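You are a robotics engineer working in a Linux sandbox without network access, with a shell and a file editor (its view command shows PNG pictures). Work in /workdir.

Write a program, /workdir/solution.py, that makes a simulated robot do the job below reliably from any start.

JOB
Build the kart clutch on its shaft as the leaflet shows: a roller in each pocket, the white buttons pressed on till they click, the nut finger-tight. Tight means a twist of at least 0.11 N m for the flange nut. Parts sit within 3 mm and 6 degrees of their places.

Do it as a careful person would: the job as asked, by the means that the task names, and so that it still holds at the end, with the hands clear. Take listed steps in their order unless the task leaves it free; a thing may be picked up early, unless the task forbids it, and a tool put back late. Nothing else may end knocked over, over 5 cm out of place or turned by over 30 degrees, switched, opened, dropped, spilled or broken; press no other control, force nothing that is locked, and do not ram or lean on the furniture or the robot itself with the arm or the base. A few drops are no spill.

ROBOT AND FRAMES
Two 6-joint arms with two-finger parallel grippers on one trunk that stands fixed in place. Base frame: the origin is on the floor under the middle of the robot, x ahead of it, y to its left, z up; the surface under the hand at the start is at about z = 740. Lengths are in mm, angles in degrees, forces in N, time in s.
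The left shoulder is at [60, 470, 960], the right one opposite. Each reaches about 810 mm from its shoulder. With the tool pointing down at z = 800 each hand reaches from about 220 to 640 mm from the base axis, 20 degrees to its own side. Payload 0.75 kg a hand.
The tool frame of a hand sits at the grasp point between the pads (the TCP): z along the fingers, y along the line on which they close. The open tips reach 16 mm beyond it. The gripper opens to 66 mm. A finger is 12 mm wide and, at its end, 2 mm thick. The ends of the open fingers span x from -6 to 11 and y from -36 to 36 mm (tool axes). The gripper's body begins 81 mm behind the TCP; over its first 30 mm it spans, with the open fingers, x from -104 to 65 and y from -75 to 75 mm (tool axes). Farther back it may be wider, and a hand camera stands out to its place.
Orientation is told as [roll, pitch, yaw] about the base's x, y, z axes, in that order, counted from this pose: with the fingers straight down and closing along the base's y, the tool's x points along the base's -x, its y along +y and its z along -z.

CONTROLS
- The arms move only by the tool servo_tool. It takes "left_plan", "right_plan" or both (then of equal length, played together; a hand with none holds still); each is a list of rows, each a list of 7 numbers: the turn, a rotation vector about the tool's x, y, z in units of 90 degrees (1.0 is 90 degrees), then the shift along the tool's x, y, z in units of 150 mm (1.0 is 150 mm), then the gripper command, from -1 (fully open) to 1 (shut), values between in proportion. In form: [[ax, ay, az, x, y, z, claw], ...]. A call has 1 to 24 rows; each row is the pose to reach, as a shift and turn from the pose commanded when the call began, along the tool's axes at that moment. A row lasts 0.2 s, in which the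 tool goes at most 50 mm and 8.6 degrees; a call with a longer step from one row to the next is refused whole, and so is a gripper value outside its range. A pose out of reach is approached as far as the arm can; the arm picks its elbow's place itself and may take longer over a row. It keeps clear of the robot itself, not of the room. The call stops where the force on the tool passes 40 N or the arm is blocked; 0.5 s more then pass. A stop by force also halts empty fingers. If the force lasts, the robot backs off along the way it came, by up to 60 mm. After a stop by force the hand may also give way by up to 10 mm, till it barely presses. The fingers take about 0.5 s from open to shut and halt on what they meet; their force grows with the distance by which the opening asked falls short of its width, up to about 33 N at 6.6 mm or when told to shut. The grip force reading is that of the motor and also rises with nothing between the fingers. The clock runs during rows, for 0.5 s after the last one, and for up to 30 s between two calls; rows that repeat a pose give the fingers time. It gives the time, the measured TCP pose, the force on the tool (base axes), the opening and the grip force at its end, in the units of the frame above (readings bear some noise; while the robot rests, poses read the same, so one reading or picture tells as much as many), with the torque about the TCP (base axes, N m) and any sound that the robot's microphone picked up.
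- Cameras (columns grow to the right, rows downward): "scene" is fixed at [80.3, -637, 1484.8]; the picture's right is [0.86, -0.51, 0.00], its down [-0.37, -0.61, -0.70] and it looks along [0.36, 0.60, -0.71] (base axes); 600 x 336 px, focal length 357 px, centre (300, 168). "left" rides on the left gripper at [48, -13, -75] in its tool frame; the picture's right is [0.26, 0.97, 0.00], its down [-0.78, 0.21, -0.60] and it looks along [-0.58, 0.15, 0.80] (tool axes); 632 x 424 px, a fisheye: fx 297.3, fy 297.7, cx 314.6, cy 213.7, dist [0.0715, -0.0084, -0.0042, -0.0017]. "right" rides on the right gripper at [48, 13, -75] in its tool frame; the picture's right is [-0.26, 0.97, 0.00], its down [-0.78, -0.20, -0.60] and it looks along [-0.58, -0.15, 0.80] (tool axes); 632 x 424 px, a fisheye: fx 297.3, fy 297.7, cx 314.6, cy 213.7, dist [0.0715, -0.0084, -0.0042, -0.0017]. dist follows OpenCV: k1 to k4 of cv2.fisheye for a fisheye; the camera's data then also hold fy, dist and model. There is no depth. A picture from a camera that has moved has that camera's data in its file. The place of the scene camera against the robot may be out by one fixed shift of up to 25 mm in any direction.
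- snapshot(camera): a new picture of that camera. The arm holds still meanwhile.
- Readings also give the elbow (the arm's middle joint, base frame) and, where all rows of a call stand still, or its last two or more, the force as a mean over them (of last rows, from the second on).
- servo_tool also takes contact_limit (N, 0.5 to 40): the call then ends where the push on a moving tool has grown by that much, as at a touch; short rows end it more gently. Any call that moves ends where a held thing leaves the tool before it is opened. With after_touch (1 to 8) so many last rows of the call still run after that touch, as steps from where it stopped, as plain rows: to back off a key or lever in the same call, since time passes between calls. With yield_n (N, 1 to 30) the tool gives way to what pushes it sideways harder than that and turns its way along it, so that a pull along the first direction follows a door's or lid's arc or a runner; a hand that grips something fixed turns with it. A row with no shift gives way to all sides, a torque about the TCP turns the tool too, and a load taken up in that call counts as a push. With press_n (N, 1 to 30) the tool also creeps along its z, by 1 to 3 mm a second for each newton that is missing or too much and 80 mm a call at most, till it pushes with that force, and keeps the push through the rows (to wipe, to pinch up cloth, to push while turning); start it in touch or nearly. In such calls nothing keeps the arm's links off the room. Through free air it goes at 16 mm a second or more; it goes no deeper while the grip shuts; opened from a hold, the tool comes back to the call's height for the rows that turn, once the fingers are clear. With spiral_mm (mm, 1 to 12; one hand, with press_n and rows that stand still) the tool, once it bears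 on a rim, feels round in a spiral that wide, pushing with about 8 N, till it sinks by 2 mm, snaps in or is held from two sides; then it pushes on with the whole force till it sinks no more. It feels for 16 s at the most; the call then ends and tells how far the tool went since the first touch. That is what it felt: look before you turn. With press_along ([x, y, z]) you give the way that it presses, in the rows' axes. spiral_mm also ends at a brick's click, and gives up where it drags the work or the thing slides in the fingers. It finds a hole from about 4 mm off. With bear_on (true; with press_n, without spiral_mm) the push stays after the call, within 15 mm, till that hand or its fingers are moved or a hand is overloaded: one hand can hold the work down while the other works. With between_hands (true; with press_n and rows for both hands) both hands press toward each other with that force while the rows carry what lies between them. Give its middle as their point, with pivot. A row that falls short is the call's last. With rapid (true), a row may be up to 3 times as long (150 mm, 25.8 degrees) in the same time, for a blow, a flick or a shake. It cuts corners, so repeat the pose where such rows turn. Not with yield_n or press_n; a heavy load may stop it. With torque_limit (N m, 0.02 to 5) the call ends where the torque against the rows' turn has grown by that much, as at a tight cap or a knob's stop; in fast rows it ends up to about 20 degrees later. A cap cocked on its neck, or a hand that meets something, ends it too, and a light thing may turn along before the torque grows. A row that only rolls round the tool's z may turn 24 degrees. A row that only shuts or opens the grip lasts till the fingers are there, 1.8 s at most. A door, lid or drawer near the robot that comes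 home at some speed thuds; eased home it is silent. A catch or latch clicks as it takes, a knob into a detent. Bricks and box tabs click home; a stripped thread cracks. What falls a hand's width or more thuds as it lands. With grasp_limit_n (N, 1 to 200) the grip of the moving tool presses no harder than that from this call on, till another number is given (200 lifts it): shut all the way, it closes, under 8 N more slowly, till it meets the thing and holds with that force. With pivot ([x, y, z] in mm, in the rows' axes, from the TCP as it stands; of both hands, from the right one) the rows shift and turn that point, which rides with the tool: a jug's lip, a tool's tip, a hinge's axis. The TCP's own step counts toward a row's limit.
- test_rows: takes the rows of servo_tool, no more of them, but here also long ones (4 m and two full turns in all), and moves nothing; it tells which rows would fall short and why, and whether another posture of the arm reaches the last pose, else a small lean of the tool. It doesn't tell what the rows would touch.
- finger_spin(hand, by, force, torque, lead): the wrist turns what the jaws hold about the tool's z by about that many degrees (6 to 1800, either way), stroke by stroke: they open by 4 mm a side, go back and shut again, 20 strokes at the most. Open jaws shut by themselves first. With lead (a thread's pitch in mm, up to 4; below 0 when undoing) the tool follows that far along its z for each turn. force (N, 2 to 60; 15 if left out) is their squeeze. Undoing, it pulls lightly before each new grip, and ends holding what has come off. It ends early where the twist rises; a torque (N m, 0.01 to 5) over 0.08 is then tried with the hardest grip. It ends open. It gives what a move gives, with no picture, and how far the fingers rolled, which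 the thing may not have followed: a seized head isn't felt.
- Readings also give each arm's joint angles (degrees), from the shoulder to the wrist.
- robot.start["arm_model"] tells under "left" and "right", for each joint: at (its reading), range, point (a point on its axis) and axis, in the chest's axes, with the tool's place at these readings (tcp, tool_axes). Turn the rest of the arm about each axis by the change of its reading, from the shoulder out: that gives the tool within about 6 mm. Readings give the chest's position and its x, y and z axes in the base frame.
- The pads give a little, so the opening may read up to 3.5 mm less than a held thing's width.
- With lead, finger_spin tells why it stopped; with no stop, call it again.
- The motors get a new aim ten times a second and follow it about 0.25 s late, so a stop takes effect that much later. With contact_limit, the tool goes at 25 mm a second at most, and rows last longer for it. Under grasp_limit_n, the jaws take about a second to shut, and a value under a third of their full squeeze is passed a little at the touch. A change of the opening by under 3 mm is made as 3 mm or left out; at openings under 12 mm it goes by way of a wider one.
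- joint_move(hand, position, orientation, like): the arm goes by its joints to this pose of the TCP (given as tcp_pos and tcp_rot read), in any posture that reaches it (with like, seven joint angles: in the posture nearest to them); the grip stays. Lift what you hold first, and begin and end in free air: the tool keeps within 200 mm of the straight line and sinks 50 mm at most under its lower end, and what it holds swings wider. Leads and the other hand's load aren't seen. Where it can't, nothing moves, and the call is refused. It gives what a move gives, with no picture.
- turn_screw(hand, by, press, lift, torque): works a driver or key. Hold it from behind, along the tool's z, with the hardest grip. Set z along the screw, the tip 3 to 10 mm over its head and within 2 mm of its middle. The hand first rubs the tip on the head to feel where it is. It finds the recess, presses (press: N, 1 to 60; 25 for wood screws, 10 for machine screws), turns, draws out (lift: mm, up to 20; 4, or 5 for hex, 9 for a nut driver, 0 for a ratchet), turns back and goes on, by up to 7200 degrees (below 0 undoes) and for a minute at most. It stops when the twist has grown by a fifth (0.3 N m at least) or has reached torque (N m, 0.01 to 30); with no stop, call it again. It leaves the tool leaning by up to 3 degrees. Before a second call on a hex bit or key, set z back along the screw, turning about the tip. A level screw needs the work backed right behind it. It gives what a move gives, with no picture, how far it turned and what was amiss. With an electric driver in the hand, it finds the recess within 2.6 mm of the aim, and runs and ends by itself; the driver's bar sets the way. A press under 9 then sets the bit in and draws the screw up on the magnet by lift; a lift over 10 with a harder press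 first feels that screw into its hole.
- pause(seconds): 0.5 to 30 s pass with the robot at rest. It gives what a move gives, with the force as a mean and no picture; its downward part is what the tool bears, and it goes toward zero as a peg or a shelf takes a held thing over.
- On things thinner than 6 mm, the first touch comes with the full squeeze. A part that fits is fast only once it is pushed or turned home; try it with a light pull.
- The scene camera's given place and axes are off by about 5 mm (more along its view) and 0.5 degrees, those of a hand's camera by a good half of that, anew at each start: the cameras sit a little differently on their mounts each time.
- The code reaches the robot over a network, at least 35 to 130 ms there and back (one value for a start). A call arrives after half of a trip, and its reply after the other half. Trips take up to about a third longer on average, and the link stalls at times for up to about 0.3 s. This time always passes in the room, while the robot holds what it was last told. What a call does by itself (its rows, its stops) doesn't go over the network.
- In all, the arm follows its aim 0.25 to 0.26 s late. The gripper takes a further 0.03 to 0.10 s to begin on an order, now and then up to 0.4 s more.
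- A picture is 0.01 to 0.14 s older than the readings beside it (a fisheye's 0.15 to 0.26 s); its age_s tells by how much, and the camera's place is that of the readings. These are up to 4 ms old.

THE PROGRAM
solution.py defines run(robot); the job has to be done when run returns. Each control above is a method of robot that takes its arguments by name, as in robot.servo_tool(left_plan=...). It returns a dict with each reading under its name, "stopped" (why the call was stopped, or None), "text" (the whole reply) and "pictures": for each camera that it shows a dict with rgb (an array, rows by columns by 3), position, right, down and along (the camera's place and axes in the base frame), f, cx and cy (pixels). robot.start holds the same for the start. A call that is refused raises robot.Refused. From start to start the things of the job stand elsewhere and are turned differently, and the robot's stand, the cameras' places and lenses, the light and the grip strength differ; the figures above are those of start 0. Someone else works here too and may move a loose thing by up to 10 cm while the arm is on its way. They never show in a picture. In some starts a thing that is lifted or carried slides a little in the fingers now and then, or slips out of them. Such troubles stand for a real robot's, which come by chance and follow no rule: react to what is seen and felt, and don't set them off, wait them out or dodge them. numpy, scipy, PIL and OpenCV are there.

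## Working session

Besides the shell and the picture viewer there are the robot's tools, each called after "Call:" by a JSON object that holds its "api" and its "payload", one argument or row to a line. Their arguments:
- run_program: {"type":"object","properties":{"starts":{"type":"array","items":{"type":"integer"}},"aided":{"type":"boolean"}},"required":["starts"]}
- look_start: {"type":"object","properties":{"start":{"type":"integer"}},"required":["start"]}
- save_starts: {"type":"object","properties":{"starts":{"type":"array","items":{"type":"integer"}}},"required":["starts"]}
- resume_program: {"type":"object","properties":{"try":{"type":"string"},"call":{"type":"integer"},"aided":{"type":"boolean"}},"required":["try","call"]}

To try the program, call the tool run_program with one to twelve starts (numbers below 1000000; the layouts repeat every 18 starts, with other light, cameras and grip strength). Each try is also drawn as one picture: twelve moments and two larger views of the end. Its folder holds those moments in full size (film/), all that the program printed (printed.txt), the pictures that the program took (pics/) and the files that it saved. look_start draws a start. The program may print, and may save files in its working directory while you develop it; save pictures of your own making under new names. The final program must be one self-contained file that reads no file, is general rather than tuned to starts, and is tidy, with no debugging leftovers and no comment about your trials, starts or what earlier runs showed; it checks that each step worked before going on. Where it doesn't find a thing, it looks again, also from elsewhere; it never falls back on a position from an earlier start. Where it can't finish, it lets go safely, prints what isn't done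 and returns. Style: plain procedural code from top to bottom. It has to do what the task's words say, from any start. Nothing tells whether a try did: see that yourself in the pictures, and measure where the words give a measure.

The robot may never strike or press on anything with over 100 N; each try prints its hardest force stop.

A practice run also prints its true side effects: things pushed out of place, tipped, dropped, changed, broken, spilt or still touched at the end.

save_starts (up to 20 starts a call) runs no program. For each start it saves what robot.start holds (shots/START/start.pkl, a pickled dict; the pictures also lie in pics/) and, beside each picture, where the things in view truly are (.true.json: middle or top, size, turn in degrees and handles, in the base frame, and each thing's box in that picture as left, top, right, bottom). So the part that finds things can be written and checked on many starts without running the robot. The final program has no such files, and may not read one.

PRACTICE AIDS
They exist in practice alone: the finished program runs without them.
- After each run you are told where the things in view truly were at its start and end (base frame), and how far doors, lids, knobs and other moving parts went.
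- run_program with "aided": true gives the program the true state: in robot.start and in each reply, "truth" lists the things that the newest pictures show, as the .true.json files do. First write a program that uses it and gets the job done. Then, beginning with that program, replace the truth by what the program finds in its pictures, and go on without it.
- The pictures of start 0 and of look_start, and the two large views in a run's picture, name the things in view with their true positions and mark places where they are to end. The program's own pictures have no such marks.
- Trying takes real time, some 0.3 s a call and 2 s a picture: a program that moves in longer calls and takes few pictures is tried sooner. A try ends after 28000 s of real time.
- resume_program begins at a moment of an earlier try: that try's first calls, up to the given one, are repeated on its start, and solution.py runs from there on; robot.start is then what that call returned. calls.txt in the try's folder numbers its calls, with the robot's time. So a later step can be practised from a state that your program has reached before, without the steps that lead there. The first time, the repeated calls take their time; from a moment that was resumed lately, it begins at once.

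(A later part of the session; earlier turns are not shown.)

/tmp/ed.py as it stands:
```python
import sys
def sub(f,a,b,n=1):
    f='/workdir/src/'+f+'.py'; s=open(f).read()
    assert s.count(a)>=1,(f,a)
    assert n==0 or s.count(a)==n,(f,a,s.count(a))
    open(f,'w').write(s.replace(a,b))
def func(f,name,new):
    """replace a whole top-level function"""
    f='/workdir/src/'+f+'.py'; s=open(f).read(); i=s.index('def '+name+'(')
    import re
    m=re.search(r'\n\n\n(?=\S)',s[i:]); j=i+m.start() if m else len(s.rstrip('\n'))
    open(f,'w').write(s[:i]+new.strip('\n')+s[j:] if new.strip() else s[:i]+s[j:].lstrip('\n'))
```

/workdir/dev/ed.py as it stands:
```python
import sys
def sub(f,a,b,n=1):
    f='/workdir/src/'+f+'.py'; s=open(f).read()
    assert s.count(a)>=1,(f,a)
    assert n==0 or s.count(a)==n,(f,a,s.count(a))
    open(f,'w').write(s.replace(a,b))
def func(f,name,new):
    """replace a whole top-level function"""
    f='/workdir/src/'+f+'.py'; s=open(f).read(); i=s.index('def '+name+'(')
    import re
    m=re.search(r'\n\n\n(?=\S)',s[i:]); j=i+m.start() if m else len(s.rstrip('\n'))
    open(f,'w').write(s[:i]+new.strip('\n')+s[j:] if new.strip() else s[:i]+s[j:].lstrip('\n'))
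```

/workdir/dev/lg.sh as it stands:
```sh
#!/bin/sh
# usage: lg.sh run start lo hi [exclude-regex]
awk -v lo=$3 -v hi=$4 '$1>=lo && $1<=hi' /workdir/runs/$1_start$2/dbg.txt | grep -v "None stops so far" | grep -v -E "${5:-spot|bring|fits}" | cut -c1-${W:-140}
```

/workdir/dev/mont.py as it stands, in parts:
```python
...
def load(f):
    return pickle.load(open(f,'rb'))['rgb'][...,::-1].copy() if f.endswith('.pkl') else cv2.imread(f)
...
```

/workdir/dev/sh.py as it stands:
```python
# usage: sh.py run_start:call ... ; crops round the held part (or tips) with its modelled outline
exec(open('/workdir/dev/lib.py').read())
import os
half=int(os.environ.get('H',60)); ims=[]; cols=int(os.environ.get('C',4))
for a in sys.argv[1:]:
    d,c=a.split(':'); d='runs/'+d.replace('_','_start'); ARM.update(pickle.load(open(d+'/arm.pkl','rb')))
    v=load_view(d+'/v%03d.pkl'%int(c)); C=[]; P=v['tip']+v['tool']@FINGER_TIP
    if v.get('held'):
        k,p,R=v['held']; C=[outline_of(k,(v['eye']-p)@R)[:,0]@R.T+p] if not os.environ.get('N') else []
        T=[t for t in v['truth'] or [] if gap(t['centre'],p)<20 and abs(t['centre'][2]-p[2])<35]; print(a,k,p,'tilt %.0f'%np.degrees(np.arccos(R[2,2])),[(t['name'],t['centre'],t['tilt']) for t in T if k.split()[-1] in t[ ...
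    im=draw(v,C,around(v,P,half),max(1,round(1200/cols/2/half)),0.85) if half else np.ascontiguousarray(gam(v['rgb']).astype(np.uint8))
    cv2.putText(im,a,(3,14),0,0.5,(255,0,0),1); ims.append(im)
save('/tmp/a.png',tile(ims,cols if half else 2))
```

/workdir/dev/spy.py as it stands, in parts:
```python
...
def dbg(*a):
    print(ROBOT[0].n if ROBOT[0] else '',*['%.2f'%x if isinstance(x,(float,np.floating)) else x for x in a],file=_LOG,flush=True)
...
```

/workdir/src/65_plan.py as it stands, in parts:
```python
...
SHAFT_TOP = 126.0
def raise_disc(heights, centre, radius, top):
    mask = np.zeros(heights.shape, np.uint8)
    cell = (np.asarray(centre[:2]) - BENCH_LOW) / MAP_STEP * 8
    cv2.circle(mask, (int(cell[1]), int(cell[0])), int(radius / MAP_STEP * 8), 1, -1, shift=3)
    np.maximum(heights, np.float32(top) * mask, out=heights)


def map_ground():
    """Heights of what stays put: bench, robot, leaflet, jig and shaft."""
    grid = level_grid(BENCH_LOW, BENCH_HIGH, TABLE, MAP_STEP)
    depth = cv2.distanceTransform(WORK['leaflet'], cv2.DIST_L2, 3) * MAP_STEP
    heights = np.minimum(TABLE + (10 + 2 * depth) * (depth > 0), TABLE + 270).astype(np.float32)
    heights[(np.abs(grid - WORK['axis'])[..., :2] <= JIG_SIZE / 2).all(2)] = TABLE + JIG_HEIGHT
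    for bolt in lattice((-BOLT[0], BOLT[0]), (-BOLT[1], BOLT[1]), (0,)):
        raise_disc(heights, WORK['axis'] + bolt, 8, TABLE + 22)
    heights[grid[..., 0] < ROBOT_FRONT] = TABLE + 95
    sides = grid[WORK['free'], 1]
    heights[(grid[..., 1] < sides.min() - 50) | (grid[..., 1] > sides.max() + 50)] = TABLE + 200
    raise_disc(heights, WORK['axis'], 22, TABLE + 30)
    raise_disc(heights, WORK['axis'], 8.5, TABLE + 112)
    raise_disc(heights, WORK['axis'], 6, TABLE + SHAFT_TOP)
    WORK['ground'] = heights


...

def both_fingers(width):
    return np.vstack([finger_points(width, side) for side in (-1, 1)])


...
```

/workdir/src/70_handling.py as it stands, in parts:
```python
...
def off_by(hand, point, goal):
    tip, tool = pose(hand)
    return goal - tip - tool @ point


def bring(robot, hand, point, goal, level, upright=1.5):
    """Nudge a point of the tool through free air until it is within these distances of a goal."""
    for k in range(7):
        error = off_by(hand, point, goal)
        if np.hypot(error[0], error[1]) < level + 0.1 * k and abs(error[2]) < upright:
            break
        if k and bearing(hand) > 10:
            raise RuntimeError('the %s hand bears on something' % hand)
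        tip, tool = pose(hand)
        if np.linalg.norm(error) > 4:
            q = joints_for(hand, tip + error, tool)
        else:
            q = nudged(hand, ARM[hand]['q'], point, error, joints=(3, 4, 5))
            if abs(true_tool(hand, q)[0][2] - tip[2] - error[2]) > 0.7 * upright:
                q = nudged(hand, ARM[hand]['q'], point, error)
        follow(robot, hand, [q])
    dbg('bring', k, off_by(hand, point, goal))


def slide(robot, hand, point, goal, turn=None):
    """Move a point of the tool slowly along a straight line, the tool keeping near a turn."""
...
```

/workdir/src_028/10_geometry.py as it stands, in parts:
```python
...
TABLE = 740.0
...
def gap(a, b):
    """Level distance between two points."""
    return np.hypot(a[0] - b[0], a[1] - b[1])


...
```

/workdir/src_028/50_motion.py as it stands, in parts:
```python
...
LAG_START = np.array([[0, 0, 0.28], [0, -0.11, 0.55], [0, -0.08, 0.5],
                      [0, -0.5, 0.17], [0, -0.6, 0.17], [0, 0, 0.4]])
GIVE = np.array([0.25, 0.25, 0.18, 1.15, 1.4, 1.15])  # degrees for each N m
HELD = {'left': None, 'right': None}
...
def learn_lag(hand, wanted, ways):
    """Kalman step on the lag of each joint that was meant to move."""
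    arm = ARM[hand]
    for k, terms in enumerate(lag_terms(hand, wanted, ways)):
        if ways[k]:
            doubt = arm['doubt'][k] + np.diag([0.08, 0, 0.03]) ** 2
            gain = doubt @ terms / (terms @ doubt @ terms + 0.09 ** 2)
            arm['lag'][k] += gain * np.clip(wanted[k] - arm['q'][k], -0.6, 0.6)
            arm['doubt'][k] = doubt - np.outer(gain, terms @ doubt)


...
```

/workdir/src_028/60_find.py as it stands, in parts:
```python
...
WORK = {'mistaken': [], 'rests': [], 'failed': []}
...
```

```bash
cd /workdir && for s in 53 44; do echo "--- $s"; awk '/== button/{f=1} /== ramp/{f=0} f' runs/029_start$s/dbg.txt | grep -v "None stops so far" | grep -v -E "spot|fits|pocket|hole|gripped|down|in hand" | cut -c1-120 | head -150; done
```

```text
--- 53
92 == button left 3.86 shift -68/35 -59/35
95 sight button [ 1.3 -0.9  0. ] 0.20 90.00 0.56 1.00
96 bring 0 [ 0.2 -0.1 -1.4]
103 sink 18.78 13.00 [-0.8  0.1 -5.6] [-0.7  0.1  1.9]
104 sink 5.57 7.57 [-1.5  0.3 -0.8] [-4.4  0.8  6. ]
107 == fixed sheave left 0.66 fit 15/20 -45/20
111 sight fixed sheave [-0.6  0.7  0. ] 0.00 0.00 0.50 0.86
113 bring 1 [ 0.6  0.9 -0.8]
122 regrip 0 [-0.  0.  0.] [-0.  0.  0.] -1.59 [50. 50. 54.]
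123 bring 1 [0.8 0.1 1.5]
124 sink 90.46 6.46 [ -0.4  -0.7 -82.9] [-4.   5.8 -3.3]
125 sink 82.87 12.87 [ -1.1   0.6 -73.8] [-0.9  1.3 -1.7]
126 sink 73.80 5.50 [  0.1  -0.7 -66.9] [-2.1  3.2 -2.2]
127 sink 66.94 13.00 [ -0.   -0.3 -54.8] [-0.4  1.2 -1.1]
128 sink 54.78 13.00 [ -0.4  -0.2 -39.9] [ 0.7  0.2 -1.5]
129 sink 39.94 13.00 [  0.1  -0.7 -27.9] [-2.5  4.7 -1.6]
130 sink 27.87 13.00 [  0.5  -1.4 -14.5] [-6.6  8.9 -1.2]
131 sink 14.53 13.00 [ 0.9 -1.3 -2.8] [-5.2  7.7 -0.8]
132 sink 2.77 5.50 [-0.2 -0.5  0.2] [-3.   4.5 -0.9]
138 on shaft fixed sheave [0.8 0.3 1.2] 0.52 [68. 65. 45. 29. 22. 20. 17. 17. 13. 22. 22. 15.]
138 ## done fixed sheave cpu 7 t 339.90
138 == idler left 0.64 fit -120/20 -60/20
142 sight idler [ 0.7 -0.6  0. ] 0.00 0.00 0.61 1.00
144 bring 1 [ 0.1 -0.1 -1.7]
152 regrip 0 [-0.1 -0.   0. ] [-0.1 -0.   0. ] -0.09 [56. 57. 57.]
154 bring 2 [0.6 0.2 0.3]
155 sink 79.70 7.70 [  0.1   0.4 -74.2] [-2.9  3.7 -0.3]
156 sink 74.16 5.50 [ -0.9   1.6 -71.1] [-0.8  0.9  0.8]
157 sink 71.08 5.50 [ -0.5   1.6 -66.5] [0.3 0.1 0.7]
158 sink 66.48 8.48 [ -0.2  -0.2 -56. ] [-2.8  3.6 -0.2]
159 sink 55.96 11.96 [ -0.4   0.4 -44.5] [-3.5  4.9  0.5]
160 sink 44.47 5.50 [ -1.7   1.  -43.9] [-2.4  3.8  3.4]
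162 bring 1 [ 0.2 -0.1 -1.1]
163 sink 48.98 5.50 [ -0.6  -0.8 -40.2] [-1.7  1.8 -1.2]
164 sink 40.19 13.00 [ -1.7   1.4 -29.8] [-2.5  2.9  0.7]
165 sink 29.77 13.00 [ -0.4   1.2 -16.7] [-4.3  5.1  0.3]
166 sink 16.67 13.00 [-0.6 -0.  -6.6] [-3.8  4.3  0.2]
167 sink 6.59 8.59 [-0.8  0.8  0.2] [-3.8  5.1  2.3]
173 on shaft idler [0.4 0.1 2.2] 0.39 [53. 51. 35. 22. 17. 16. 15. 14.  9.  9.]
173 ## done idler cpu 2 t 421.70
173 == sliding sheave left 0.65 fit -119/20 -45/20
176 sight sliding sheave [0.9 0.1 0. ] 0.27 0.00 0.54 1.00
177 bring 0 [ 0.  -0.4  2.5]
185 regrip 0 [ 0.1  0.1 -0. ] [ 0.1  0.1 -0. ] 0.04 [50. 50. 50.]
189 bring 4 [0.8 0.3 0.5]
190 sink 65.54 7.54 [  0.3  -0.2 -60. ] [-4.8  6.1 -2.9]
191 sink 60.01 5.50 [  0.1   0.  -55.9] [-3.   4.2 -1.9]
192 sink 55.91 11.91 [ -0.3   0.1 -45. ] [-3.1  4.2 -2.1]
193 sink 45.01 5.50 [ -0.7   0.8 -41. ] [-1.2  1.3 -1.1]
194 sink 40.99 10.99 [ -0.6   0.4 -32.8] [-2.7  3.5 -1.7]
195 sink 32.80 5.50 [ -0.4   0.7 -26.8] [0.  0.2 0.4]
196 sink 26.80 13.00 [ -0.4   0.3 -14.2] [-3.6  5.  -1.7]
197 sink 14.19 13.00 [-0.1 -0.2 -3.1] [-2.4  3.5  0.2]
198 sink 3.13 5.50 [-0.2 -0.3 -0.1] [-6.8  9.   1.4]
204 on shaft sliding sheave [-0.3  0.2 -1.1] 0.46 [66. 54. 41. 36. 31. 28. 25. 26. 22.]
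204 ## done sliding sheave cpu 8 t 496.60
204 == roller right 0.43 fit 24/0 31/10
209 sight roller [0.9 1.7 0. ] 1.04 90.00 0.61 1.00
210 bring 0 [0.5 0.1 1. ]
217 regrip 0 [ 0.3 -0.2 -0.2] [ 0.3 -0.2 -0.2] -2.65 [41. 41. 42.]
217 sheave [-1.3 -0.2  0. ] 0.45 0.51
218 bring 1 [ 0.8  0.3 -0.1]
219 sink 12.10 7.10 [ 1.2  1.4 -3.7] [-4.4 -5.7  0. ]
220 sink 3.68 5.68 [1.1 1.3 0.8] [-4.2 -5.5  0.7]
227 sheave [ 0.5 -0.6  0. ] -0.36 0.66
227 ## done roller cpu 3 t 552.00
227 == roller right 0.43 fit 23/0 -88/-9
231 sight roller [0.7 1.5 0. ] 0.23 90.00 0.59 1.00
232 bring 0 [0.6 0.2 0.6]
240 regrip 0 [-0.1 -0.2  0.3] [-0.1 -0.2  0.3] 5.65 [55. 55. 56.]
240 sheave [ 0.4 -0.6  0. ] 0.07 0.64
241 bring 1 [ 0.  -0.3  0.8]
242 sink 11.17 6.17 [ -1.5  -1.4 -10.6] [0.9 1.1 1.3]
243 sink 10.56 5.56 [-1.3 -1.8 -4.3] [1.5 1.  1. ]
244 sink 4.34 5.50 [0.4 0.  2.6] [-5.5 -5.2  0.8]
250 sheave [ 0.8 -0.8  0. ] 0.78 0.66
250 ## done roller cpu 3 t 602.50
250 == roller right 0.57 fit 19/0 32/19
254 sight roller [1.7 0.6 0. ] 3.09 90.00 0.57 1.00
256 bring 1 [-0.3 -0.2  1.8]
264 regrip 0 [-0.  -0.1  0.1] [-0.  -0.1  0.1] 3.07 [48. 48. 49.]
264 sheave [-0.5 -0.   0. ] -0.02 0.49
266 bring 2 [-0.4  0.6  1.7]
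267 sink 10.32 5.50 [ 2.1  1.  -3.4] [-1.9 -1.9  0.8]
268 sink 3.43 5.50 [-0.  -0.4  1.9] [1.  1.3 3. ]
275 sheave [ 1.8 -1.2  0. ] -5.69 0.66
275 ## done roller cpu 3 t 659.60
275 == roller right 0.59 fit 26/0 -93/-19
279 sight roller [0.8 2.2 0. ] 1.85 90.00 0.59 1.00
282 bring 2 [-0.2 -1.2  1.5]
290 regrip 0 [ 0.3 -0.2 -0.6] [ 0.3 -0.2 -0.6] -5.52 [52. 52. 53.]
290 sheave [ 1.7 -0.7  0. ] -0.24 0.54
294 bring 4 [-0.6  0.7  1.3]
295 sink 10.69 5.69 [ 1.2  0.2 -3.6] [-0.1 -0.1  1.1]
296 sink 3.59 5.59 [ 0.3 -0.7  0.6] [0.8 1.1 1.6]
302 sheave [ 0.5 -1.5  0. ] 6.63 0.66
302 ## done roller cpu 3 t 719.00
302 == roller right 1.43 fit 24/0 -27/30
306 sight roller [1.  1.8 0. ] 0.32 90.00 0.60 1.00
308 bring 1 [-0.5 -0.8  0.4]
318 regrip 0 [-0.2 -0.1  0.6] [-0.2 -0.1  0.6] -5.39 [45. 45. 46.]
318 sheave [-0.6  0.6  0. ] -0.22 0.41
324 bring 6 [ 0.   0.2 -1.3]
325 sink 13.33 8.33 [-0.  -0.4 -2.1] [-4.9 -8.9  0. ]
326 sink 2.13 5.50 [-0.4 -1.2 -0.7] [-2.9 -5.1  1.2]
332 sheave [ 0.5 -1.   0. ] 0.22 0.65
332 ## done roller cpu 2 t 786.50
332 == roller right 2.00 fit 30/10 152/-40
336 sight roller [-0.3  1.7  0. ] 5.37 90.00 0.62 1.00
338 bring 1 [-0.2  0.2  1.2]
347 regrip 0 [-0.3 -0.   0.3] [-0.3 -0.   0.3] 1.09 [46. 46. 47.]
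347 sheave [-0.4 -1.4  0. ] -0.60 0.62
348 bring 1 [-0.1  0.  -0.7]
349 sink 12.65 7.65 [-0.3 -0.7 -5.3] [-3.2 -5.4  1.1]
350 sink 5.26 5.50 [-0.7 -1.9 -2.9] [1.  2.1 1.6]
351 sink 2.87 5.50 [-0.2 -0.6 -1.8] [-0.5  0.1  2.2]
352 sink 1.77 5.50 [-0.5 -0.7  1.1] [-5.5 -7.8  5.3]
358 sheave [ 0.5 -1.9  0. ] -4.14 0.64
358 ## done roller cpu 3 t 846.40
358 == button left 1.57 fit 29/45 -180/-45
364 sight button [0.1 2.6 0. ] 2.75 90.00 0.42 1.00
365 bring 0 [-0.  -1.1  0.3]
373 regrip 0 [ 1.1 -0.5  0.2] [ 1.1 -0.5  0.2] -4.49 [44. 45. 45.]
373 sheave [-0.8 -0.6  0. ] 0.17 0.45
376 bring 3 [-0.7 -0.4 -1.3]
377 sink 16.30 7.30 [ 0.2  0.9 -9. ] [-1.1  2.2  1.1]
378 sink 9.03 5.50 [-0.2  1.7 -6.3] [-0.9  2.   2.5]
379 sink 6.29 8.29 [-1.7  0.8 -5. ] [-3.   4.2  7.8]
381 sheave [-0.5 -0.9  0. ] -2.14 0.45
381 on pin 5.00 [-0.7  1.6 -4.5]
382 press 4.00 [ 0.3 -0.8  0.4] [-0.4  0.5  7.4]
383 press 8.00 [ 0.2 -2.1  1.6] [-3.8  6.  13.1]
384 press 12.00 [ 0.1 -2.1  1.7] [-4.2  7.1 17.4]
385 press 16.00 [-0.2 -2.1  1.9] [-3.1  4.8 22. ]
386 press 20.00 [-0.5 -2.   1.6] [-4.7  7.4 26.3]
387 press 24.00 [-0.7 -2.1  1.7] [-2.6  4.1 29.4]
388 press 28.00 [-0.5 -1.9  2.3] [-4.2  7.8 32.8]
389 press 31.41 [-0.6 -1.8  2.4] [-3.7  6.5 36.2]
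390 press 32.76 [-0.7 -1.7  2.6] [-4.9  9.4 37.4]
391 SETBACK the button does not click
396 sink 16.75 13.00 [ 0.2 -0.4 -2.2] [-0.2  0.6  1.6]
397 sink 2.23 5.50 [ 0.1  0.6 -0.3] [-1.2  2.2  5.6]
408 sheave [ 0.6 -1.8  0. ] -2.98 0.63
408 == button left 1.58 fit -119/40 -160/-50
414 sight button [2.3 3.2 0. ] 1.94 90.00 0.50 1.00
416 bring 1 [-0.6 -0.9 -0.1]
425 regrip 0 [ 0.4 -0.4 -0.3] [ 0.4 -0.4 -0.3] 9.42 [44. 45. 50.]
425 sheave [-0.4 -1.2  0. ] -0.05 0.47
426 bring 1 [ 0.4 -0.6  0. ]
427 sink 14.97 5.97 [ -0.4   1.5 -10.6] [-1.2  2.6  0.9]
--- 44
418 == button right 1.60 fit -24/40 -180/-50
423 sight failed button [-12.2  15.    0. ] 0.00 0.00
423 SETBACK the button is not where it was
431 sheave [ 1.  -1.3  0. ] -0.14 0.67
440 == button right 1.61 fit -38/35 -180/-55
443 sight button [1.7 0.2 0. ] 3.36 90.00 0.53 1.00
444 bring 0 [0.6 1.  0.4]
453 regrip 0 [ 0.4  0.  -0.8] [ 0.4  0.  -0.8] -2.07 [51. 52. 52.]
453 sheave [-1.3 -1.1  0. ] -0.37 0.60
455 bring 2 [-0.   0.4  1. ]
456 sink 14.03 5.50 [-0.4  0.  -9.6] [-0.5 -1.1  1.3]
457 sink 9.64 5.50 [-0.8 -0.4 -6.9] [0.6 0.4 1.9]
458 sink 6.90 8.90 [-0.8 -0.3 -0.3] [-1.2 -1.9  3.4]
460 sheave [-1.6 -1.1  0. ] 0.80 0.46
460 on pin 0.28 [-1.5  0.3  0.6]
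461 press 4.00 [ 0.2 -0.2  0.4] [ 0.3 -0.7  5.4]
462 press 8.00 [ 0.1 -1.8  1.7] [1.8 1.6 9.1]
463 press 12.00 [-0.1 -2.4  2.5] [ 1.5  1.2 13.9]
464 press 16.00 [-0.1 -2.6  2.7] [ 1.9  1.9 17.9]
465 press 20.00 [-0.3 -2.5  2.9] [ 0.3 -0.1 22.1]
466 press 24.00 [-0.3 -2.5  3. ] [ 0.  -1.2 25. ]
467 press 28.00 [-0.2 -2.2  4.2] [ 0.7 -0.9 28.8]
468 press 32.00 [-0.3 -2.3  5.2] [ 0.8 -0.9 31.5]
469 press 36.00 [-0.4 -2.2  5.3] [-1.1 -3.8 36.2]
470 press 37.36 [-0.4 -2.2  5.5] [-0.1 -2.8 38.2]
471 SETBACK the button does not click
478 sink 17.23 13.00 [ 2.   1.3 -2.6] [-1.4 -1.2  2.1]
479 sink 2.63 5.50 [ 1.3 -0.2 -1. ] [-3.1 -5.5 11.4]
486 sheave [-1.2 -2.1  0. ] 0.67 0.63
486 == button right 1.61 fit 120/35 -180/-55
490 sight button [ 1.5 -1.   0. ] 0.92 90.00 0.41 1.00
491 bring 0 [-0.3  0.5  0.9]
499 regrip 0 [ 0.4 -0.3 -1.3] [ 0.4 -0.3 -1.3] 1.76 [56. 56. 58.]
499 sheave [-2.7 -1.4  0. ] -0.30 0.48
504 bring 5 [ 0.2  0.4 -1. ]
505 sink 16.02 7.02 [ -0.    0.1 -10. ] [-1.2 -2.4  1.7]
506 sink 9.98 5.50 [-0.5 -0.7 -5.8] [-0.6 -2.   2.1]
507 sink 5.78 7.78 [-1.  -1.3 -0.2] [-1.7 -2.5  3.8]
509 sheave [-3.1 -1.1  0. ] -2.68 0.46
509 on pin 0.20 [-1.4 -0.   0.4]
510 press 4.00 [0.1 0.  0.7] [-1.2 -1.6  6.3]
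511 press 8.00 [ 0.  -1.1  2.1] [-2.5 -3.3 10.9]
512 press 12.00 [ 0.1 -1.3  2.6] [-1.7 -3.1 14.7]
513 press 16.00 [-0. -2.  3.] [-1.4 -1.6 18.8]
514   !! servo_tool None heard: snap
514 press 20.00 [ 0.2 -2.2  4.3] [-0.6 -1.9 22.1]
521 sheave [ 0.5 -1.4  0. ] -1.39 0.59
521 ## done button cpu 3 t 1317.30
521 == button right 4.62 shift 177/-35 -70/-35
524 sight button [-0.8 -0.9  0. ] 0.43 90.00 0.64 1.00
526 bring 1 [ 0.5 -0.   1.6]
534 sink 20.05 13.00 [ 1.2 -0.4 -6.7] [-1.5 -1.3  1.9]
535 sink 6.66 8.66 [-0.1 -2.1 -1.5] [-1.3 -1.4  5.8]
536 sink 1.48 5.50 [-0.2 -2.2 -1.5] [-3.  -1.5  6.7]
539 == button right 1.57 fit 0/45 -180/-45
543 sight button [1.1 1.3 0. ] 5.98 90.00 0.51 1.00
545 bring 1 [-0.3  0.4  0.3]
554 regrip 0 [ 0.4  0.3 -0.6] [ 0.4  0.3 -0.6] 16.00 [42. 44. 43.]
554 sheave [ 0.  -1.7  0. ] 0.26 0.56
555 bring 1 [ 0.3 -0.1 -0.8]
556 sink 15.81 6.81 [ 0.6 -0.7 -9.6] [0.4 0.5 1.5]
557 sink 9.65 5.50 [ 0.4  1.  -2.2] [-1.7 -2.3  1.1]
558 sink 2.16 5.50 [0.1 1.  1.5] [-1.6 -2.2  2.5]
560 sheave [-0.5 -1.8  0. ] -1.80 0.52
560 on pin -1.51 [-1.4  0.4  2.7]
561 press 4.00 [ 0.1 -0.1  0.2] [-0.2 -0.6  7. ]
562 press 8.00 [0.2 0.2 1.2] [-0.7 -1.3 11.2]
563 press 12.00 [0.  0.3 2. ] [ 0.  -0.5 14.1]
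564   !! servo_tool None heard: snap
564 press 16.00 [-0.1  0.6  3. ] [ 0.3 -0.8 17.6]
571 sheave [-0.4 -0.3  0. ] 0.24 0.59
571 ## done button cpu 4 t 1432.70
571 == button right 3.49 shift 54/0 59/0
575 sight button [ 0.1 -1.2  0. ] 178.22 90.00 0.51 1.00
575 == button right 3.49 shift -37/0 150/0
579 sight button [ 1.2 -0.2  0. ] 0.98 90.00 0.54 1.00
581 bring 1 [ 0.2 -0.1  2.3]
589 sink 19.04 13.00 [ 0.  -0.1 -5.8] [-0.7 -1.8  1.5]
590 sink 5.75 7.75 [-0.2 -0.6 -0.9] [-1.  -2.3  6.5]
593 == button left 1.57 fit -120/45 100/-45
599 sight button [-0.5  0.4  0. ] 2.00 90.00 0.47 1.00
601 bring 1 [ 0.1 -1.   0.5]
610 regrip 0 [ 0.1 -0.  -0.3] [ 0.1 -0.  -0.3] 0.20 [53. 53. 53.]
610 sheave [-1.5  1.6  0. ] 0.05 0.45
613 bring 3 [ 0.1  0.4 -0.3]
614 sink 15.32 6.32 [ -1.2   1.  -10.1] [ 1.  -0.8  1.4]
615 sink 10.08 5.50 [-0.7  0.1 -3.2] [-2.2  1.2  1.7]
616 sink 3.19 5.50 [-1.1  0.2 -1.1] [-4.   3.   3.5]
617 sink 1.06 5.50 [-2.   0.9 -0.9] [-0.9  0.7  2.5]
619 sheave [-0.9  1.9  0. ] -2.16 0.41
619 on pin 0.89 [-0.8  0.8 -0.3]
620 press 4.00 [-0.1 -0.4  0.5] [-1.4  0.9  8.2]
621 press 8.00 [ 0.3 -0.7  2.5] [-1.9  1.4 11. ]
622 press 12.00 [ 0.7 -0.9  2.9] [-0.7  0.2 15.5]
623 press 16.00 [ 0.8 -1.1  2.9] [-1.5  0.7 18.8]
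624   !! servo_tool None heard: snap
624 press 20.00 [ 1.2 -1.4  3.9] [ 1.1 -0.6 23.3]
634 sheave [-0.8 -2.   0. ] -1.06 0.55
634 ## done button cpu 4 t 1587.10
```

```bash
cd /workdir && cat > dev/press.py <<'EOF'
# summary of all button presses: pose, depth on pin, force, sink, lateral shift, result
import glob,re,sys
for d in sorted(glob.glob('/workdir/runs/%s_start*'%sys.argv[1])):
    cur=None
    for l in open(d+'/dbg.txt'):
        w=l.replace('[',' ').replace(']',' ').split()
        if '== button' in l: pose=w[3][0]+' '+w[-1]; snap=False; reg=None; P=[]; sinks=0
        elif len(w)>2 and w[1]=='regrip' and 'pose' in dir(): reg=w[2:6]+[w[9]]
        elif len(w)>2 and w[1]=='on' and w[2]=='pin': pin=w[3:]; call=w[0]
        elif 'heard: snap' in l: snap=True
        elif len(w)>2 and w[1]=='press': P.append([float(x) for x in w[2:]])
        elif ('## done button' in l or 'does not click' in l) and P:
            print(d.split('start')[1],call,pose,'reg',' '.join(reg),'| pin',' '.join(pin),'| F %.0f'%P[-1][6],'lat %.1f %.1f sink %.1f'%tuple(P[-1][1:4]),'ok' if snap else 'FAIL'); P=[]
EOF
python3 dev/press.py 029
```

```text
38 442 l 90/-45 reg 0 0.4 0. 0.1 0.42 | pin 1.82 -0. 0.4 -1. | F 22 lat -1.3 -3.4 sink 5.4 ok
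38 518 r -180/-45 reg 0 -0.3 0.2 -0.8 -6.80 | pin 4.51 0.3 0.2 -3.6 | F 28 lat 4.2 -0.2 sink 6.2 ok
38 597 r -100/-45 reg 0 0.1 -0.2 -0.4 1.50 | pin 2.35 -0.6 -0.3 -1.3 | F 13 lat 0.0 0.8 sink 3.1 ok
42 412 r -170/-55 reg 0 0.2 -0.1 -0.6 1.28 | pin 0.60 -0.9 -0.6 0.3 | F 11 lat 0.8 0.1 sink 3.2 ok
42 763 r -90/-45 reg 0 0.5 0.3 -0.4 1.49 | pin -0.02 -0.5 -0.4 1.3 | F 37 lat 2.6 3.2 sink 12.0 FAIL
42 856 r -100/-45 reg 0 0.5 0.1 -0.8 0.52 | pin 0.83 1.7 -1.4 -0.1 | F 38 lat -3.7 10.9 sink 13.9 FAIL
42 916 r -70/-45 reg 0 0.8 0.1 -0.2 0.46 | pin -1.73 -0.2 -0.2 2.8 | F 34 lat 2.3 -3.4 sink 14.3 FAIL
42 974 r -160/-45 reg 0 0.2 -0.3 -0.4 1.41 | pin -1.57 -0.7 0.9 2.7 | F 37 lat 3.5 2.1 sink 13.5 FAIL
44 460 r -180/-55 reg 0 0.4 0. -0.8 -2.07 | pin 0.28 -1.5 0.3 0.6 | F 38 lat -0.4 -2.2 sink 5.5 FAIL
44 509 r -180/-55 reg 0 0.4 -0.3 -1.3 1.76 | pin 0.20 -1.4 -0. 0.4 | F 22 lat 0.2 -2.2 sink 4.3 ok
44 560 r -180/-45 reg 0 0.4 0.3 -0.6 16.00 | pin -1.51 -1.4 0.4 2.7 | F 18 lat -0.1 0.6 sink 3.0 ok
44 619 l 100/-45 reg 0 0.1 -0. -0.3 0.20 | pin 0.89 -0.8 0.8 -0.3 | F 23 lat 1.2 -1.4 sink 3.9 ok
46 492 r -100/-45 reg 0 0.3 -0.1 -0.3 0.00 | pin 1.02 0. -0.7 -0.3 | F 20 lat -1.3 2.5 sink 4.4 ok
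46 524 r -100/-50 reg 0 0.3 -0. -1.1 0.01 | pin -0.94 0.4 -1.3 1.9 | F 18 lat -1.3 1.1 sink 3.8 ok
46 563 r -180/-45 reg 0 0.2 0.5 -0.6 -10.73 | pin 1.95 0. -0.5 -1.1 | F 19 lat 0.5 -0.1 sink 3.0 ok
49 448 r -90/-55 reg 0 0.6 0. -1.2 0.13 | pin 0.04 0.1 -0.9 -0.2 | F 16 lat -0.7 2.8 sink 4.7 ok
49 517 l -170/-45 reg 0 0.1 -0.4 0.5 15.37 | pin 2.70 0.3 -1.3 -2.1 | F 18 lat -0.6 0.8 sink 2.4 ok
49 572 l -180/-45 reg 0 0.3 -0.5 0.4 0.90 | pin 2.16 -0.8 -0.3 -1.5 | F 25 lat 4.0 -0.7 sink 10.8 ok
50 394 r -90/-55 reg 0 -0.1 0.2 0.1 -0.78 | pin -0.03 0.5 -1.2 0.8 | F 14 lat -1.8 -0.2 sink 3.6 ok
50 442 r -180/-45 reg 0 0.4 -0. -0.2 5.34 | pin 0.44 -1.5 -0. 0.3 | F 20 lat 0.1 -0.4 sink 3.3 ok
50 479 r -180/-55 reg 0 -0.2 0.2 0.3 2.52 | pin 0.23 -1.4 -0.4 0.8 | F 15 lat -1.2 0.4 sink 2.7 ok
51 442 r -180/-50 reg 0 0.3 0.1 -0.9 -1.09 | pin 1.19 -0.6 -0. -1.6 | F 14 lat 1.5 0.8 sink 4.4 ok
51 495 l -180/-45 reg 0 0.3 -0.2 3.5 12.38 | pin -0.15 -2.8 0.1 0.7 | F 15 lat 0.6 -0.8 sink 3.6 ok
51 535 r -100/-55 reg 0 0.2 -0.1 -0.6 0.88 | pin 0.68 -0.4 -1.2 0.2 | F 14 lat -0.6 0.7 sink 3.3 ok
52 372 r -100/-55 reg 0 0.3 -0. -0.6 2.13 | pin -0.25 -0.4 -1.1 1.3 | F 26 lat -0.2 0.7 sink 4.0 ok
52 428 r -180/-45 reg 0 0.9 -0.1 -0.9 7.34 | pin 0.83 -0.7 -0.3 -0. | F 31 lat 0.1 0.0 sink 6.7 ok
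52 485 r -100/-45 reg 0 0.7 0.2 -0.4 16.00 | pin 0.80 0.5 0.3 -0.4 | F 22 lat -1.2 2.4 sink 3.5 ok
53 381 l -180/-45 reg 0 1.1 -0.5 0.2 -4.49 | pin 5.00 -0.7 1.6 -4.5 | F 37 lat -0.7 -1.7 sink 2.6 FAIL
53 436 l -160/-50 reg 0 0.4 -0.4 -0.3 9.42 | pin -0.09 -1.2 -0.1 0.6 | F 37 lat -3.1 -3.8 sink 6.9 FAIL
53 488 l 59/-50 reg 0 0.6 0.1 -0.3 1.35 | pin 0.27 0.2 1.2 0.1 | F 25 lat -3.1 -3.8 sink 4.9 ok
53 565 r -180/-45 reg 0 0.5 0.1 -1.6 -11.86 | pin -0.19 -1.5 0.8 1. | F 33 lat 2.5 -1.8 sink 5.7 ok
53 620 r -100/-45 reg 0 1.1 -0.1 -1.8 0.34 | pin 0.99 0.5 -1.2 -0.1 | F 39 lat 1.1 3.8 sink 8.2 FAIL
53 671 r -80/-45 reg 0 0.8 0.2 -1. -1.82 | pin -0.28 0.7 -1.2 1.3 | F 28 lat -2.0 2.7 sink 4.8 ok
55 445 r -180/-45 reg 0 0.2 -0. -0.4 15.60 | pin -0.31 -1.2 -0.2 0.9 | F 31 lat 2.0 -0.8 sink 5.5 ok
55 482 r -100/-45 reg 0 0.7 -0.1 -0.8 2.26 | pin 1.11 -0.7 -0.3 -0.3 | F 30 lat -2.0 3.0 sink 5.5 ok
55 519 r -110/-45 reg 0 0.4 -0.2 -0.9 0.05 | pin 0.94 -0. -0.6 0. | F 29 lat -0.4 1.5 sink 3.6 ok
```

```bash
cd /workdir && dev/lg.sh 029 42 731 775 "spot|fits|pocket"; dev/lg.sh 029 42 846 870 "spot|fits|pocket"; dev/lg.sh 029 53 612 632 "spot|fits|pocket"; H=90 python3 dev/sh.py 029_42:412 029_42:763 029_42:856 029_42:916 029_53:381 029_53:436 029_53:620 029_44:460
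```

```text
731 == button right 1.57 fit 120/45 -90/-45
737   hole -0.06 0.34 0.40
737 sight button [ 0.6 -2.9  0. ] 2.11 90.00 0.40 1.00
745 bring 6 [-6.4  2.9  0.1]
746 down [ 3.  -0.7 -0.1] [-1.9 -3.5  2.4]
747 gripped 11.90
749 in hand [-0.1 -0.1  0. ] 0.27
754 regrip 0 [ 0.5  0.3 -0.4] [ 0.5  0.3 -0.4] 1.49 [61. 61. 62.]
754 sheave [ 0.6 -0.3  0. ] 0.55 0.54
758 bring 4 [-0.6 -0.5 -0.9]
759 sink 15.85 6.85 [-0.6 -0.6 -9.8] [-0.7 -0.8  1.7]
760 sink 9.81 5.50 [ 1.1 -0.2 -3.1] [-3.2 -2.7  1.3]
761 sink 3.15 5.50 [-0.8 -0.5  0. ] [-0.9 -0.8  1.4]
763 sheave [ 0.6 -0.4  0. ] 0.13 0.49
763 on pin -0.02 [-0.5 -0.4  1.3]
764 press 4.00 [3.  2.5 8.9] [-0.6 -0.3  1.8]
765 press 8.00 [ 3.   2.9 10.4] [-0.3 -0.2  6.1]
766 press 12.00 [ 3.3  2.8 10.6] [-0.6 -0.5 10.6]
767 press 16.00 [ 3.   2.9 11. ] [ 0.4  0.5 13.7]
768 press 20.00 [ 3.1  3.1 11.5] [-1.2  0.1 17.1]
769 press 24.00 [ 3.   3.  11.7] [-0.5 -0.3 20.9]
770 press 28.00 [ 2.9  3.  11.7] [-0.5  0.3 24.4]
771 press 32.00 [ 2.7  3.  11.9] [ 2.2  0.6 30. ]
772 press 36.00 [ 2.8  3.2 11.9] [-0.   0.8 31.8]
773 press 40.00 [ 2.6  3.2 12. ] [ 0.9  1.  37.2]
774 SETBACK the button does not click
850 regrip 0 [ 0.5  0.1 -0.8] [ 0.5  0.1 -0.8] 0.52 [56. 57. 57.]
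850 sheave [ 0.1 -0.8  0. ] -1.59 0.47
851 bring 1 [ 0.  -0.7 -0.1]
852 sink 15.14 6.14 [-1.  -1.  -9.3] [-1.6 -1.4  1.4]
853 sink 9.32 5.50 [ 0.  -0.9 -4.5] [-0.4 -0.6  1.5]
854 sink 4.46 6.46 [-0.1 -1.  -0.8] [-1.9 -1.5  1.6]
856 sheave [ 1. -1.  0.] 1.13 0.54
856 on pin 0.83 [ 1.7 -1.4 -0.1]
857 press 4.00 [2.2 1.5 7.3] [0.6 0.6 3.3]
858 press 8.00 [2.5 1.7 7.5] [-1.9 -1.1  7.3]
859 press 12.00 [2.  1.7 7.8] [ 0.8  0.  11.5]
860 press 16.00 [1.8 1.8 8. ] [ 1.4  1.2 15.2]
861 press 20.00 [1.7 2.2 8.2] [ 1.4  1.6 18.4]
862 press 24.00 [1.3 2.7 8.3] [ 1.1  1.6 22.3]
863 press 28.00 [1.5 2.9 8.5] [ 4.3  4.3 25.3]
864 press 32.00 [1.5 3.2 8.5] [ 1.1  1.7 29.1]
865 press 36.00 [1.4 3.7 8.7] [ 0.9  1.6 31.9]
866 press 39.98 [0.6 4.8 9.1] [ 5.8  4.9 35.2]
867 press 41.97 [-3.1 10.4 13.3] [ 1.2 -0.3 36.1]
868 press 43.39 [-3.7 10.9 13.9] [ 2.  -0.5 38.5]
869 SETBACK the button does not click
612 regrip 0 [ 1.1 -0.1 -1.8] [ 1.1 -0.1 -1.8] 0.34 [56. 59. 59.]
612 sheave [ 2.5 -1.2  0. ] 0.03 0.59
614 bring 2 [0.4 0.1 1.4]
615 sink 13.56 5.50 [ 1.1 -0.5 -9.6] [-2.  -1.3  1.8]
616 sink 9.61 5.50 [ 0.3 -0.9 -4.7] [-2.3 -1.7  1.2]
617 sink 4.65 6.65 [-0.1 -1.3 -1.1] [-2.5 -1.9  3.6]
618 sink 1.06 5.50 [-0.1 -1.3 -1. ] [-1.6 -1.3  3.6]
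620 sheave [ 2.9 -1.4  0. ] 0.45 0.53
620 on pin 0.99 [ 0.5 -1.2 -0.1]
621 press 4.00 [0.1 0.3 0.3] [0.3 0.1 5.6]
622 press 8.00 [-0.1  0.6  1. ] [0.9 0.4 9.8]
623 press 12.00 [0.1 0.9 2. ] [-0.1 -0.6 13.6]
624 press 16.00 [0.2 1.3 2.6] [-1.7 -1.2 16.9]
625 press 20.00 [0.3 1.4 2.8] [ 1.1  0.5 20.9]
626 press 24.00 [0.5 2.5 3.1] [-1.6 -1.4 23.4]
627 press 28.00 [0.5 2.5 3.8] [-1.6 -1.8 27.5]
628 press 32.00 [0.4 2.5 4.3] [-1.1 -1.5 29.8]
629 press 36.00 [0.5 2.8 5.7] [-0.3 -0.5 32.8]
630 press 39.40 [0.6 3.3 7.2] [-0.8 -0.7 35.3]
631 press 41.30 [1.1 3.8 8.2] [-0.6 -1.5 38.7]
632 SETBACK the button does not click
029_42:412 button [404.03  63.07 839.74] tilt 0 [('slide button', [408.0, 61.0, 839.0], 0)]
029_42:763 button [442.53   1.82 838.66] tilt 0 [('slide button', [445.0, -1.0, 838.0], 1)]
029_42:856 button [477.63  63.45 840.15] tilt 1 [('slide button', [480.0, 61.0, 841.0], 1)]
029_42:916 button [435.02   1.09 837.2 ] tilt 1 [('slide button', [438.0, -2.0, 838.0], 1)]
029_53:381 button [426.36  22.13 844.52] tilt 1 [('slide button', [424.0, 25.0, 847.0], 4)]
029_53:436 button [433.45  25.48 839.43] tilt 2 [('slide button', [433.0, 28.0, 840.0], 1)]
029_53:620 button [484.28 -31.45 840.08] tilt 1 [('slide button', [484.0, -29.0, 840.0], 3)]
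029_44:460 button [523.77 -25.46 839.38] tilt 1 [('slide button', [517.0, -25.0, 840.0], 1)]
```

View /tmp/a.png

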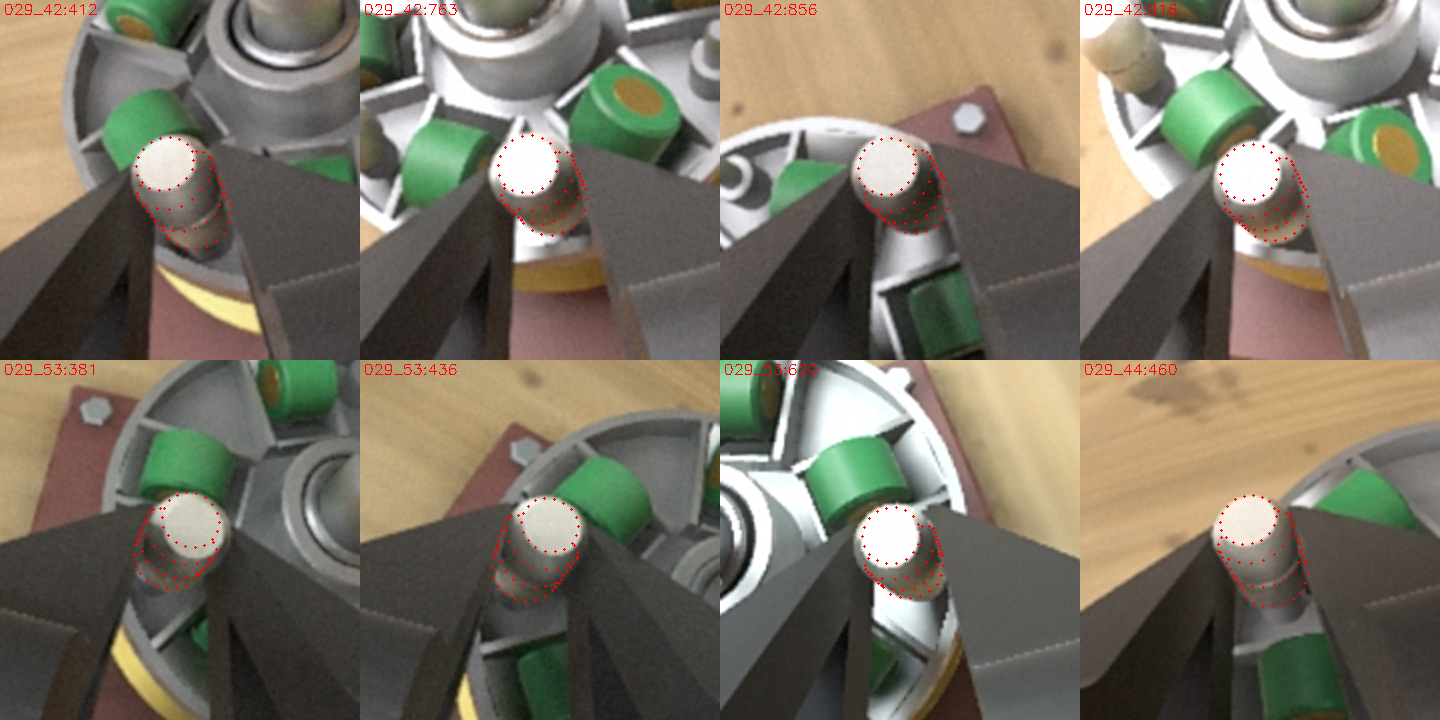

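```bash
cd /workdir && python3 - <<'EOF'
import glob,pickle,numpy as np,re
np.set_printoptions(precision=2,suppress=True,linewidth=160)
L=[]
for d in glob.glob('runs/029_start*')+glob.glob('runs/026_start*'):
    if d.endswith('029_start42'): continue
    for f in glob.glob(d+'/s*.pkl'):
        if 'solution' in f: continue
        S=pickle.load(open(f,'rb'))
        for h in ('left','right'): L.append(S['ARM'][h]['lag'])
L=np.array(L); print(len(L))
for p in (0.2,2,50,98,99.8): print(p,np.percentile(L,p,axis=0).T.tolist().__repr__()[:0],np.percentile(L,p,axis=0).T.ravel())
E=[]
for d in glob.glob('runs/029_start*'):
    for l in open(d+'/dbg.txt'):
        w=l.replace('[',' ').replace(']',' ').split()
        if len(w)>2 and w[1]=='bring':
            e=np.array(w[3:6],float); E.append((int(w[2]),np.hypot(*e[:2]),abs(e[2])))
            if int(w[2])==6 and (np.hypot(*e[:2])>2 or abs(e[2])>3) and not d.endswith('42'): print(d,l.strip())
E=np.array(E); print(np.bincount(E[:,0].astype(int)))
EOF
```

```text
906
0.2  [-0.31 -0.9  -0.66 -0.39 -0.88 -0.44  0.   -0.14 -0.13 -1.03 -0.93  0.    0.12  0.37  0.09 -0.05 -0.16  0.02]
2  [-0.19 -0.51 -0.42 -0.21 -0.38 -0.34  0.   -0.14 -0.13 -0.83 -0.86  0.    0.15  0.49  0.17 -0.01 -0.11  0.08]
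50  [-0.01  0.08 -0.02  0.01 -0.06 -0.03  0.   -0.11 -0.09 -0.62 -0.5   0.    0.26  0.69  0.37  0.11  0.07  0.27]
98  [ 0.19  0.41  0.89  0.24  0.26  0.34  0.   -0.09 -0.05 -0.48 -0.28  0.    0.37  0.91  0.56  0.26  0.26  0.47]
99.8  [ 0.39  0.66  1.22  0.32  0.37  0.44  0.   -0.07  0.01 -0.39 -0.24  0.    0.48  0.96  0.65  0.3   0.31  0.51]
[170 230  90  53  17  11  14]
```

```bash
cd /workdir && grep -n -B22 -m1 "SETBACK" runs/029_start55/dbg.txt | cut -c1-130 | grep -v "None stops"; echo; grep -n -B8 "SETBACK" runs/029_start49/dbg.txt | cut -c1-130 | grep -v "None stops"
```

```text
391-568 bring 1 [-0.1 -0.4 -0.3]
392-569 down [ 0.3 -1.  -0.6] [-0.4 -0.8  1.7]
393-570 gripped 30.80
394-572 in hand [-0.2 -0.3  0. ] 0.72
395-575 regrip 0 [ 0.2  0.2 -0. ] [ 0.2  0.2 -0. ] -2.80 [58. 59. 59.]
396-577 bring 2 [-0.6 -0.7  0.4]
397-578 sink 17.63 7.63 [ 0.2 -0.2 -8.4] [-3.3 -2.4  0.4]
398-579 sink 8.40 10.40 [-0.4  0.1  0.8] [-6.3 -3.9  0.9]
399-585 on shaft washer [ 0.3 -0.1 -1.1] 0.63 [83. 73. 37.]
400-585 ## done washer cpu 1 t 1374.30
401-585 == nut right 1.68 fit 153/-10 175/-10
402-588   fits [64.]
403-588 sight nut [-1.9  0.7  0. ] 0.50 0.00 0.64 1.00
404-590 bring 1 [0.5 0.6 0.3]
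405-593 down [-0.5 -0.5  2.2] [ 5.2  1.1 -2.4]
406-594 gripped 18.20
407-596 in hand [-3.4  0.2  0. ] 0.53
408-599 regrip 0 [ 0.1  0.1 -0. ] [ 0.1  0.1 -0. ] -7.23 [55. 55. 60.]
409-605 bring 6 [ 0.7 -0.1 -0. ]
410-606 sink 10.04 8.04 [-1.6 -1.8 -6.1] [-3.9 -2.5  2.9]
411-607 sink 6.08 5.50 [-2.2 -2.  -5.9] [-6.  -4.2  5.6]
412-610 nut on [6.2 4.6 2.2] [ 2.8  2.  -0.8]
413:610 SETBACK the nut does not sit on the thread

252-399 pocket 120 [-0.   1.4 -0.4] 1.00
253-399 pocket 180 [0.  1.6 0.6] 1.00
254-399 pocket 240 [0.  1.3 0.7] 1.00
255-399 pocket 300 [0.  0.4 0.3] 1.00
256-399 ## done roller cpu 3 t 925.00
257-399 == button right 1.58 fit -18/45 -90/-45
258-404   fits [0. 0. 0. 0.]
259-404 sight failed button [15.1 15.7  0. ] 0.00 0.01
260:404 SETBACK the button is not where it was
--
429-645 sink 8.51 10.51 [-0.9 -0.2 -0.6] [-1.3 -1.9  2.5]
430-651 on shaft washer [ 0.3 -0.5  0.4] 0.57 [77. 74. 40.]
431-651 ## done washer cpu 2 t 1513.60
432-651 == nut left 0.00 fit -149/0 -47/0
433-657   fits [56.]
434-657 sight nut [-0.9 -1.   0. ] 0.27 0.00 0.56 0.87
435-659 bring 1 [-0.4  1.2  0.9]
436-662 down [-1.4  3.3 -6.9] [-0.6  2.3  8.2]
437:662 SETBACK the fingers met something over the nut
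```

```bash
cd /workdir && python3 - <<'EOF'
exec(open('/workdir/dev/ed.py').read())
sub('50_motion','''GIVE = np''','''LAG_LEEWAY = np.array([0.4, 0.8, 1.0, 0.6, 0.8, 0.5])
GIVE = np''')
sub('50_motion','''            arm['lag'][k] += gain * np.clip(wanted[k] - arm['q'][k], -0.6, 0.6)
''','''            change = arm['lag'][k] + gain * np.clip(wanted[k] - arm['q'][k], -0.6, 0.6) - LAG_START[k]
            arm['lag'][k] = LAG_START[k] + np.clip(change, -LAG_LEEWAY[k], LAG_LEEWAY[k])
''')
sub('70_handling','''    dbg('bring', k, off_by(hand, point, goal))
''','''    dbg('bring', k, off_by(hand, point, goal))
    if gap(off_by(hand, point, goal), (0, 0)) > 3.5:
        raise RuntimeError('the %s hand is held off its place' % hand)
''')
sub('65_plan','''    raise_disc(heights, WORK['axis'], 8.5, TABLE + 112)
    raise_disc(heights, WORK['axis'], 6, TABLE + SHAFT_TOP)
''','''    raise_disc(heights, WORK['axis'], 10, TABLE + SHAFT_TOP)
''')
print(open('/workdir/src/65_plan.py').read().count('both_fingers'))
EOF
```

```text
4
```

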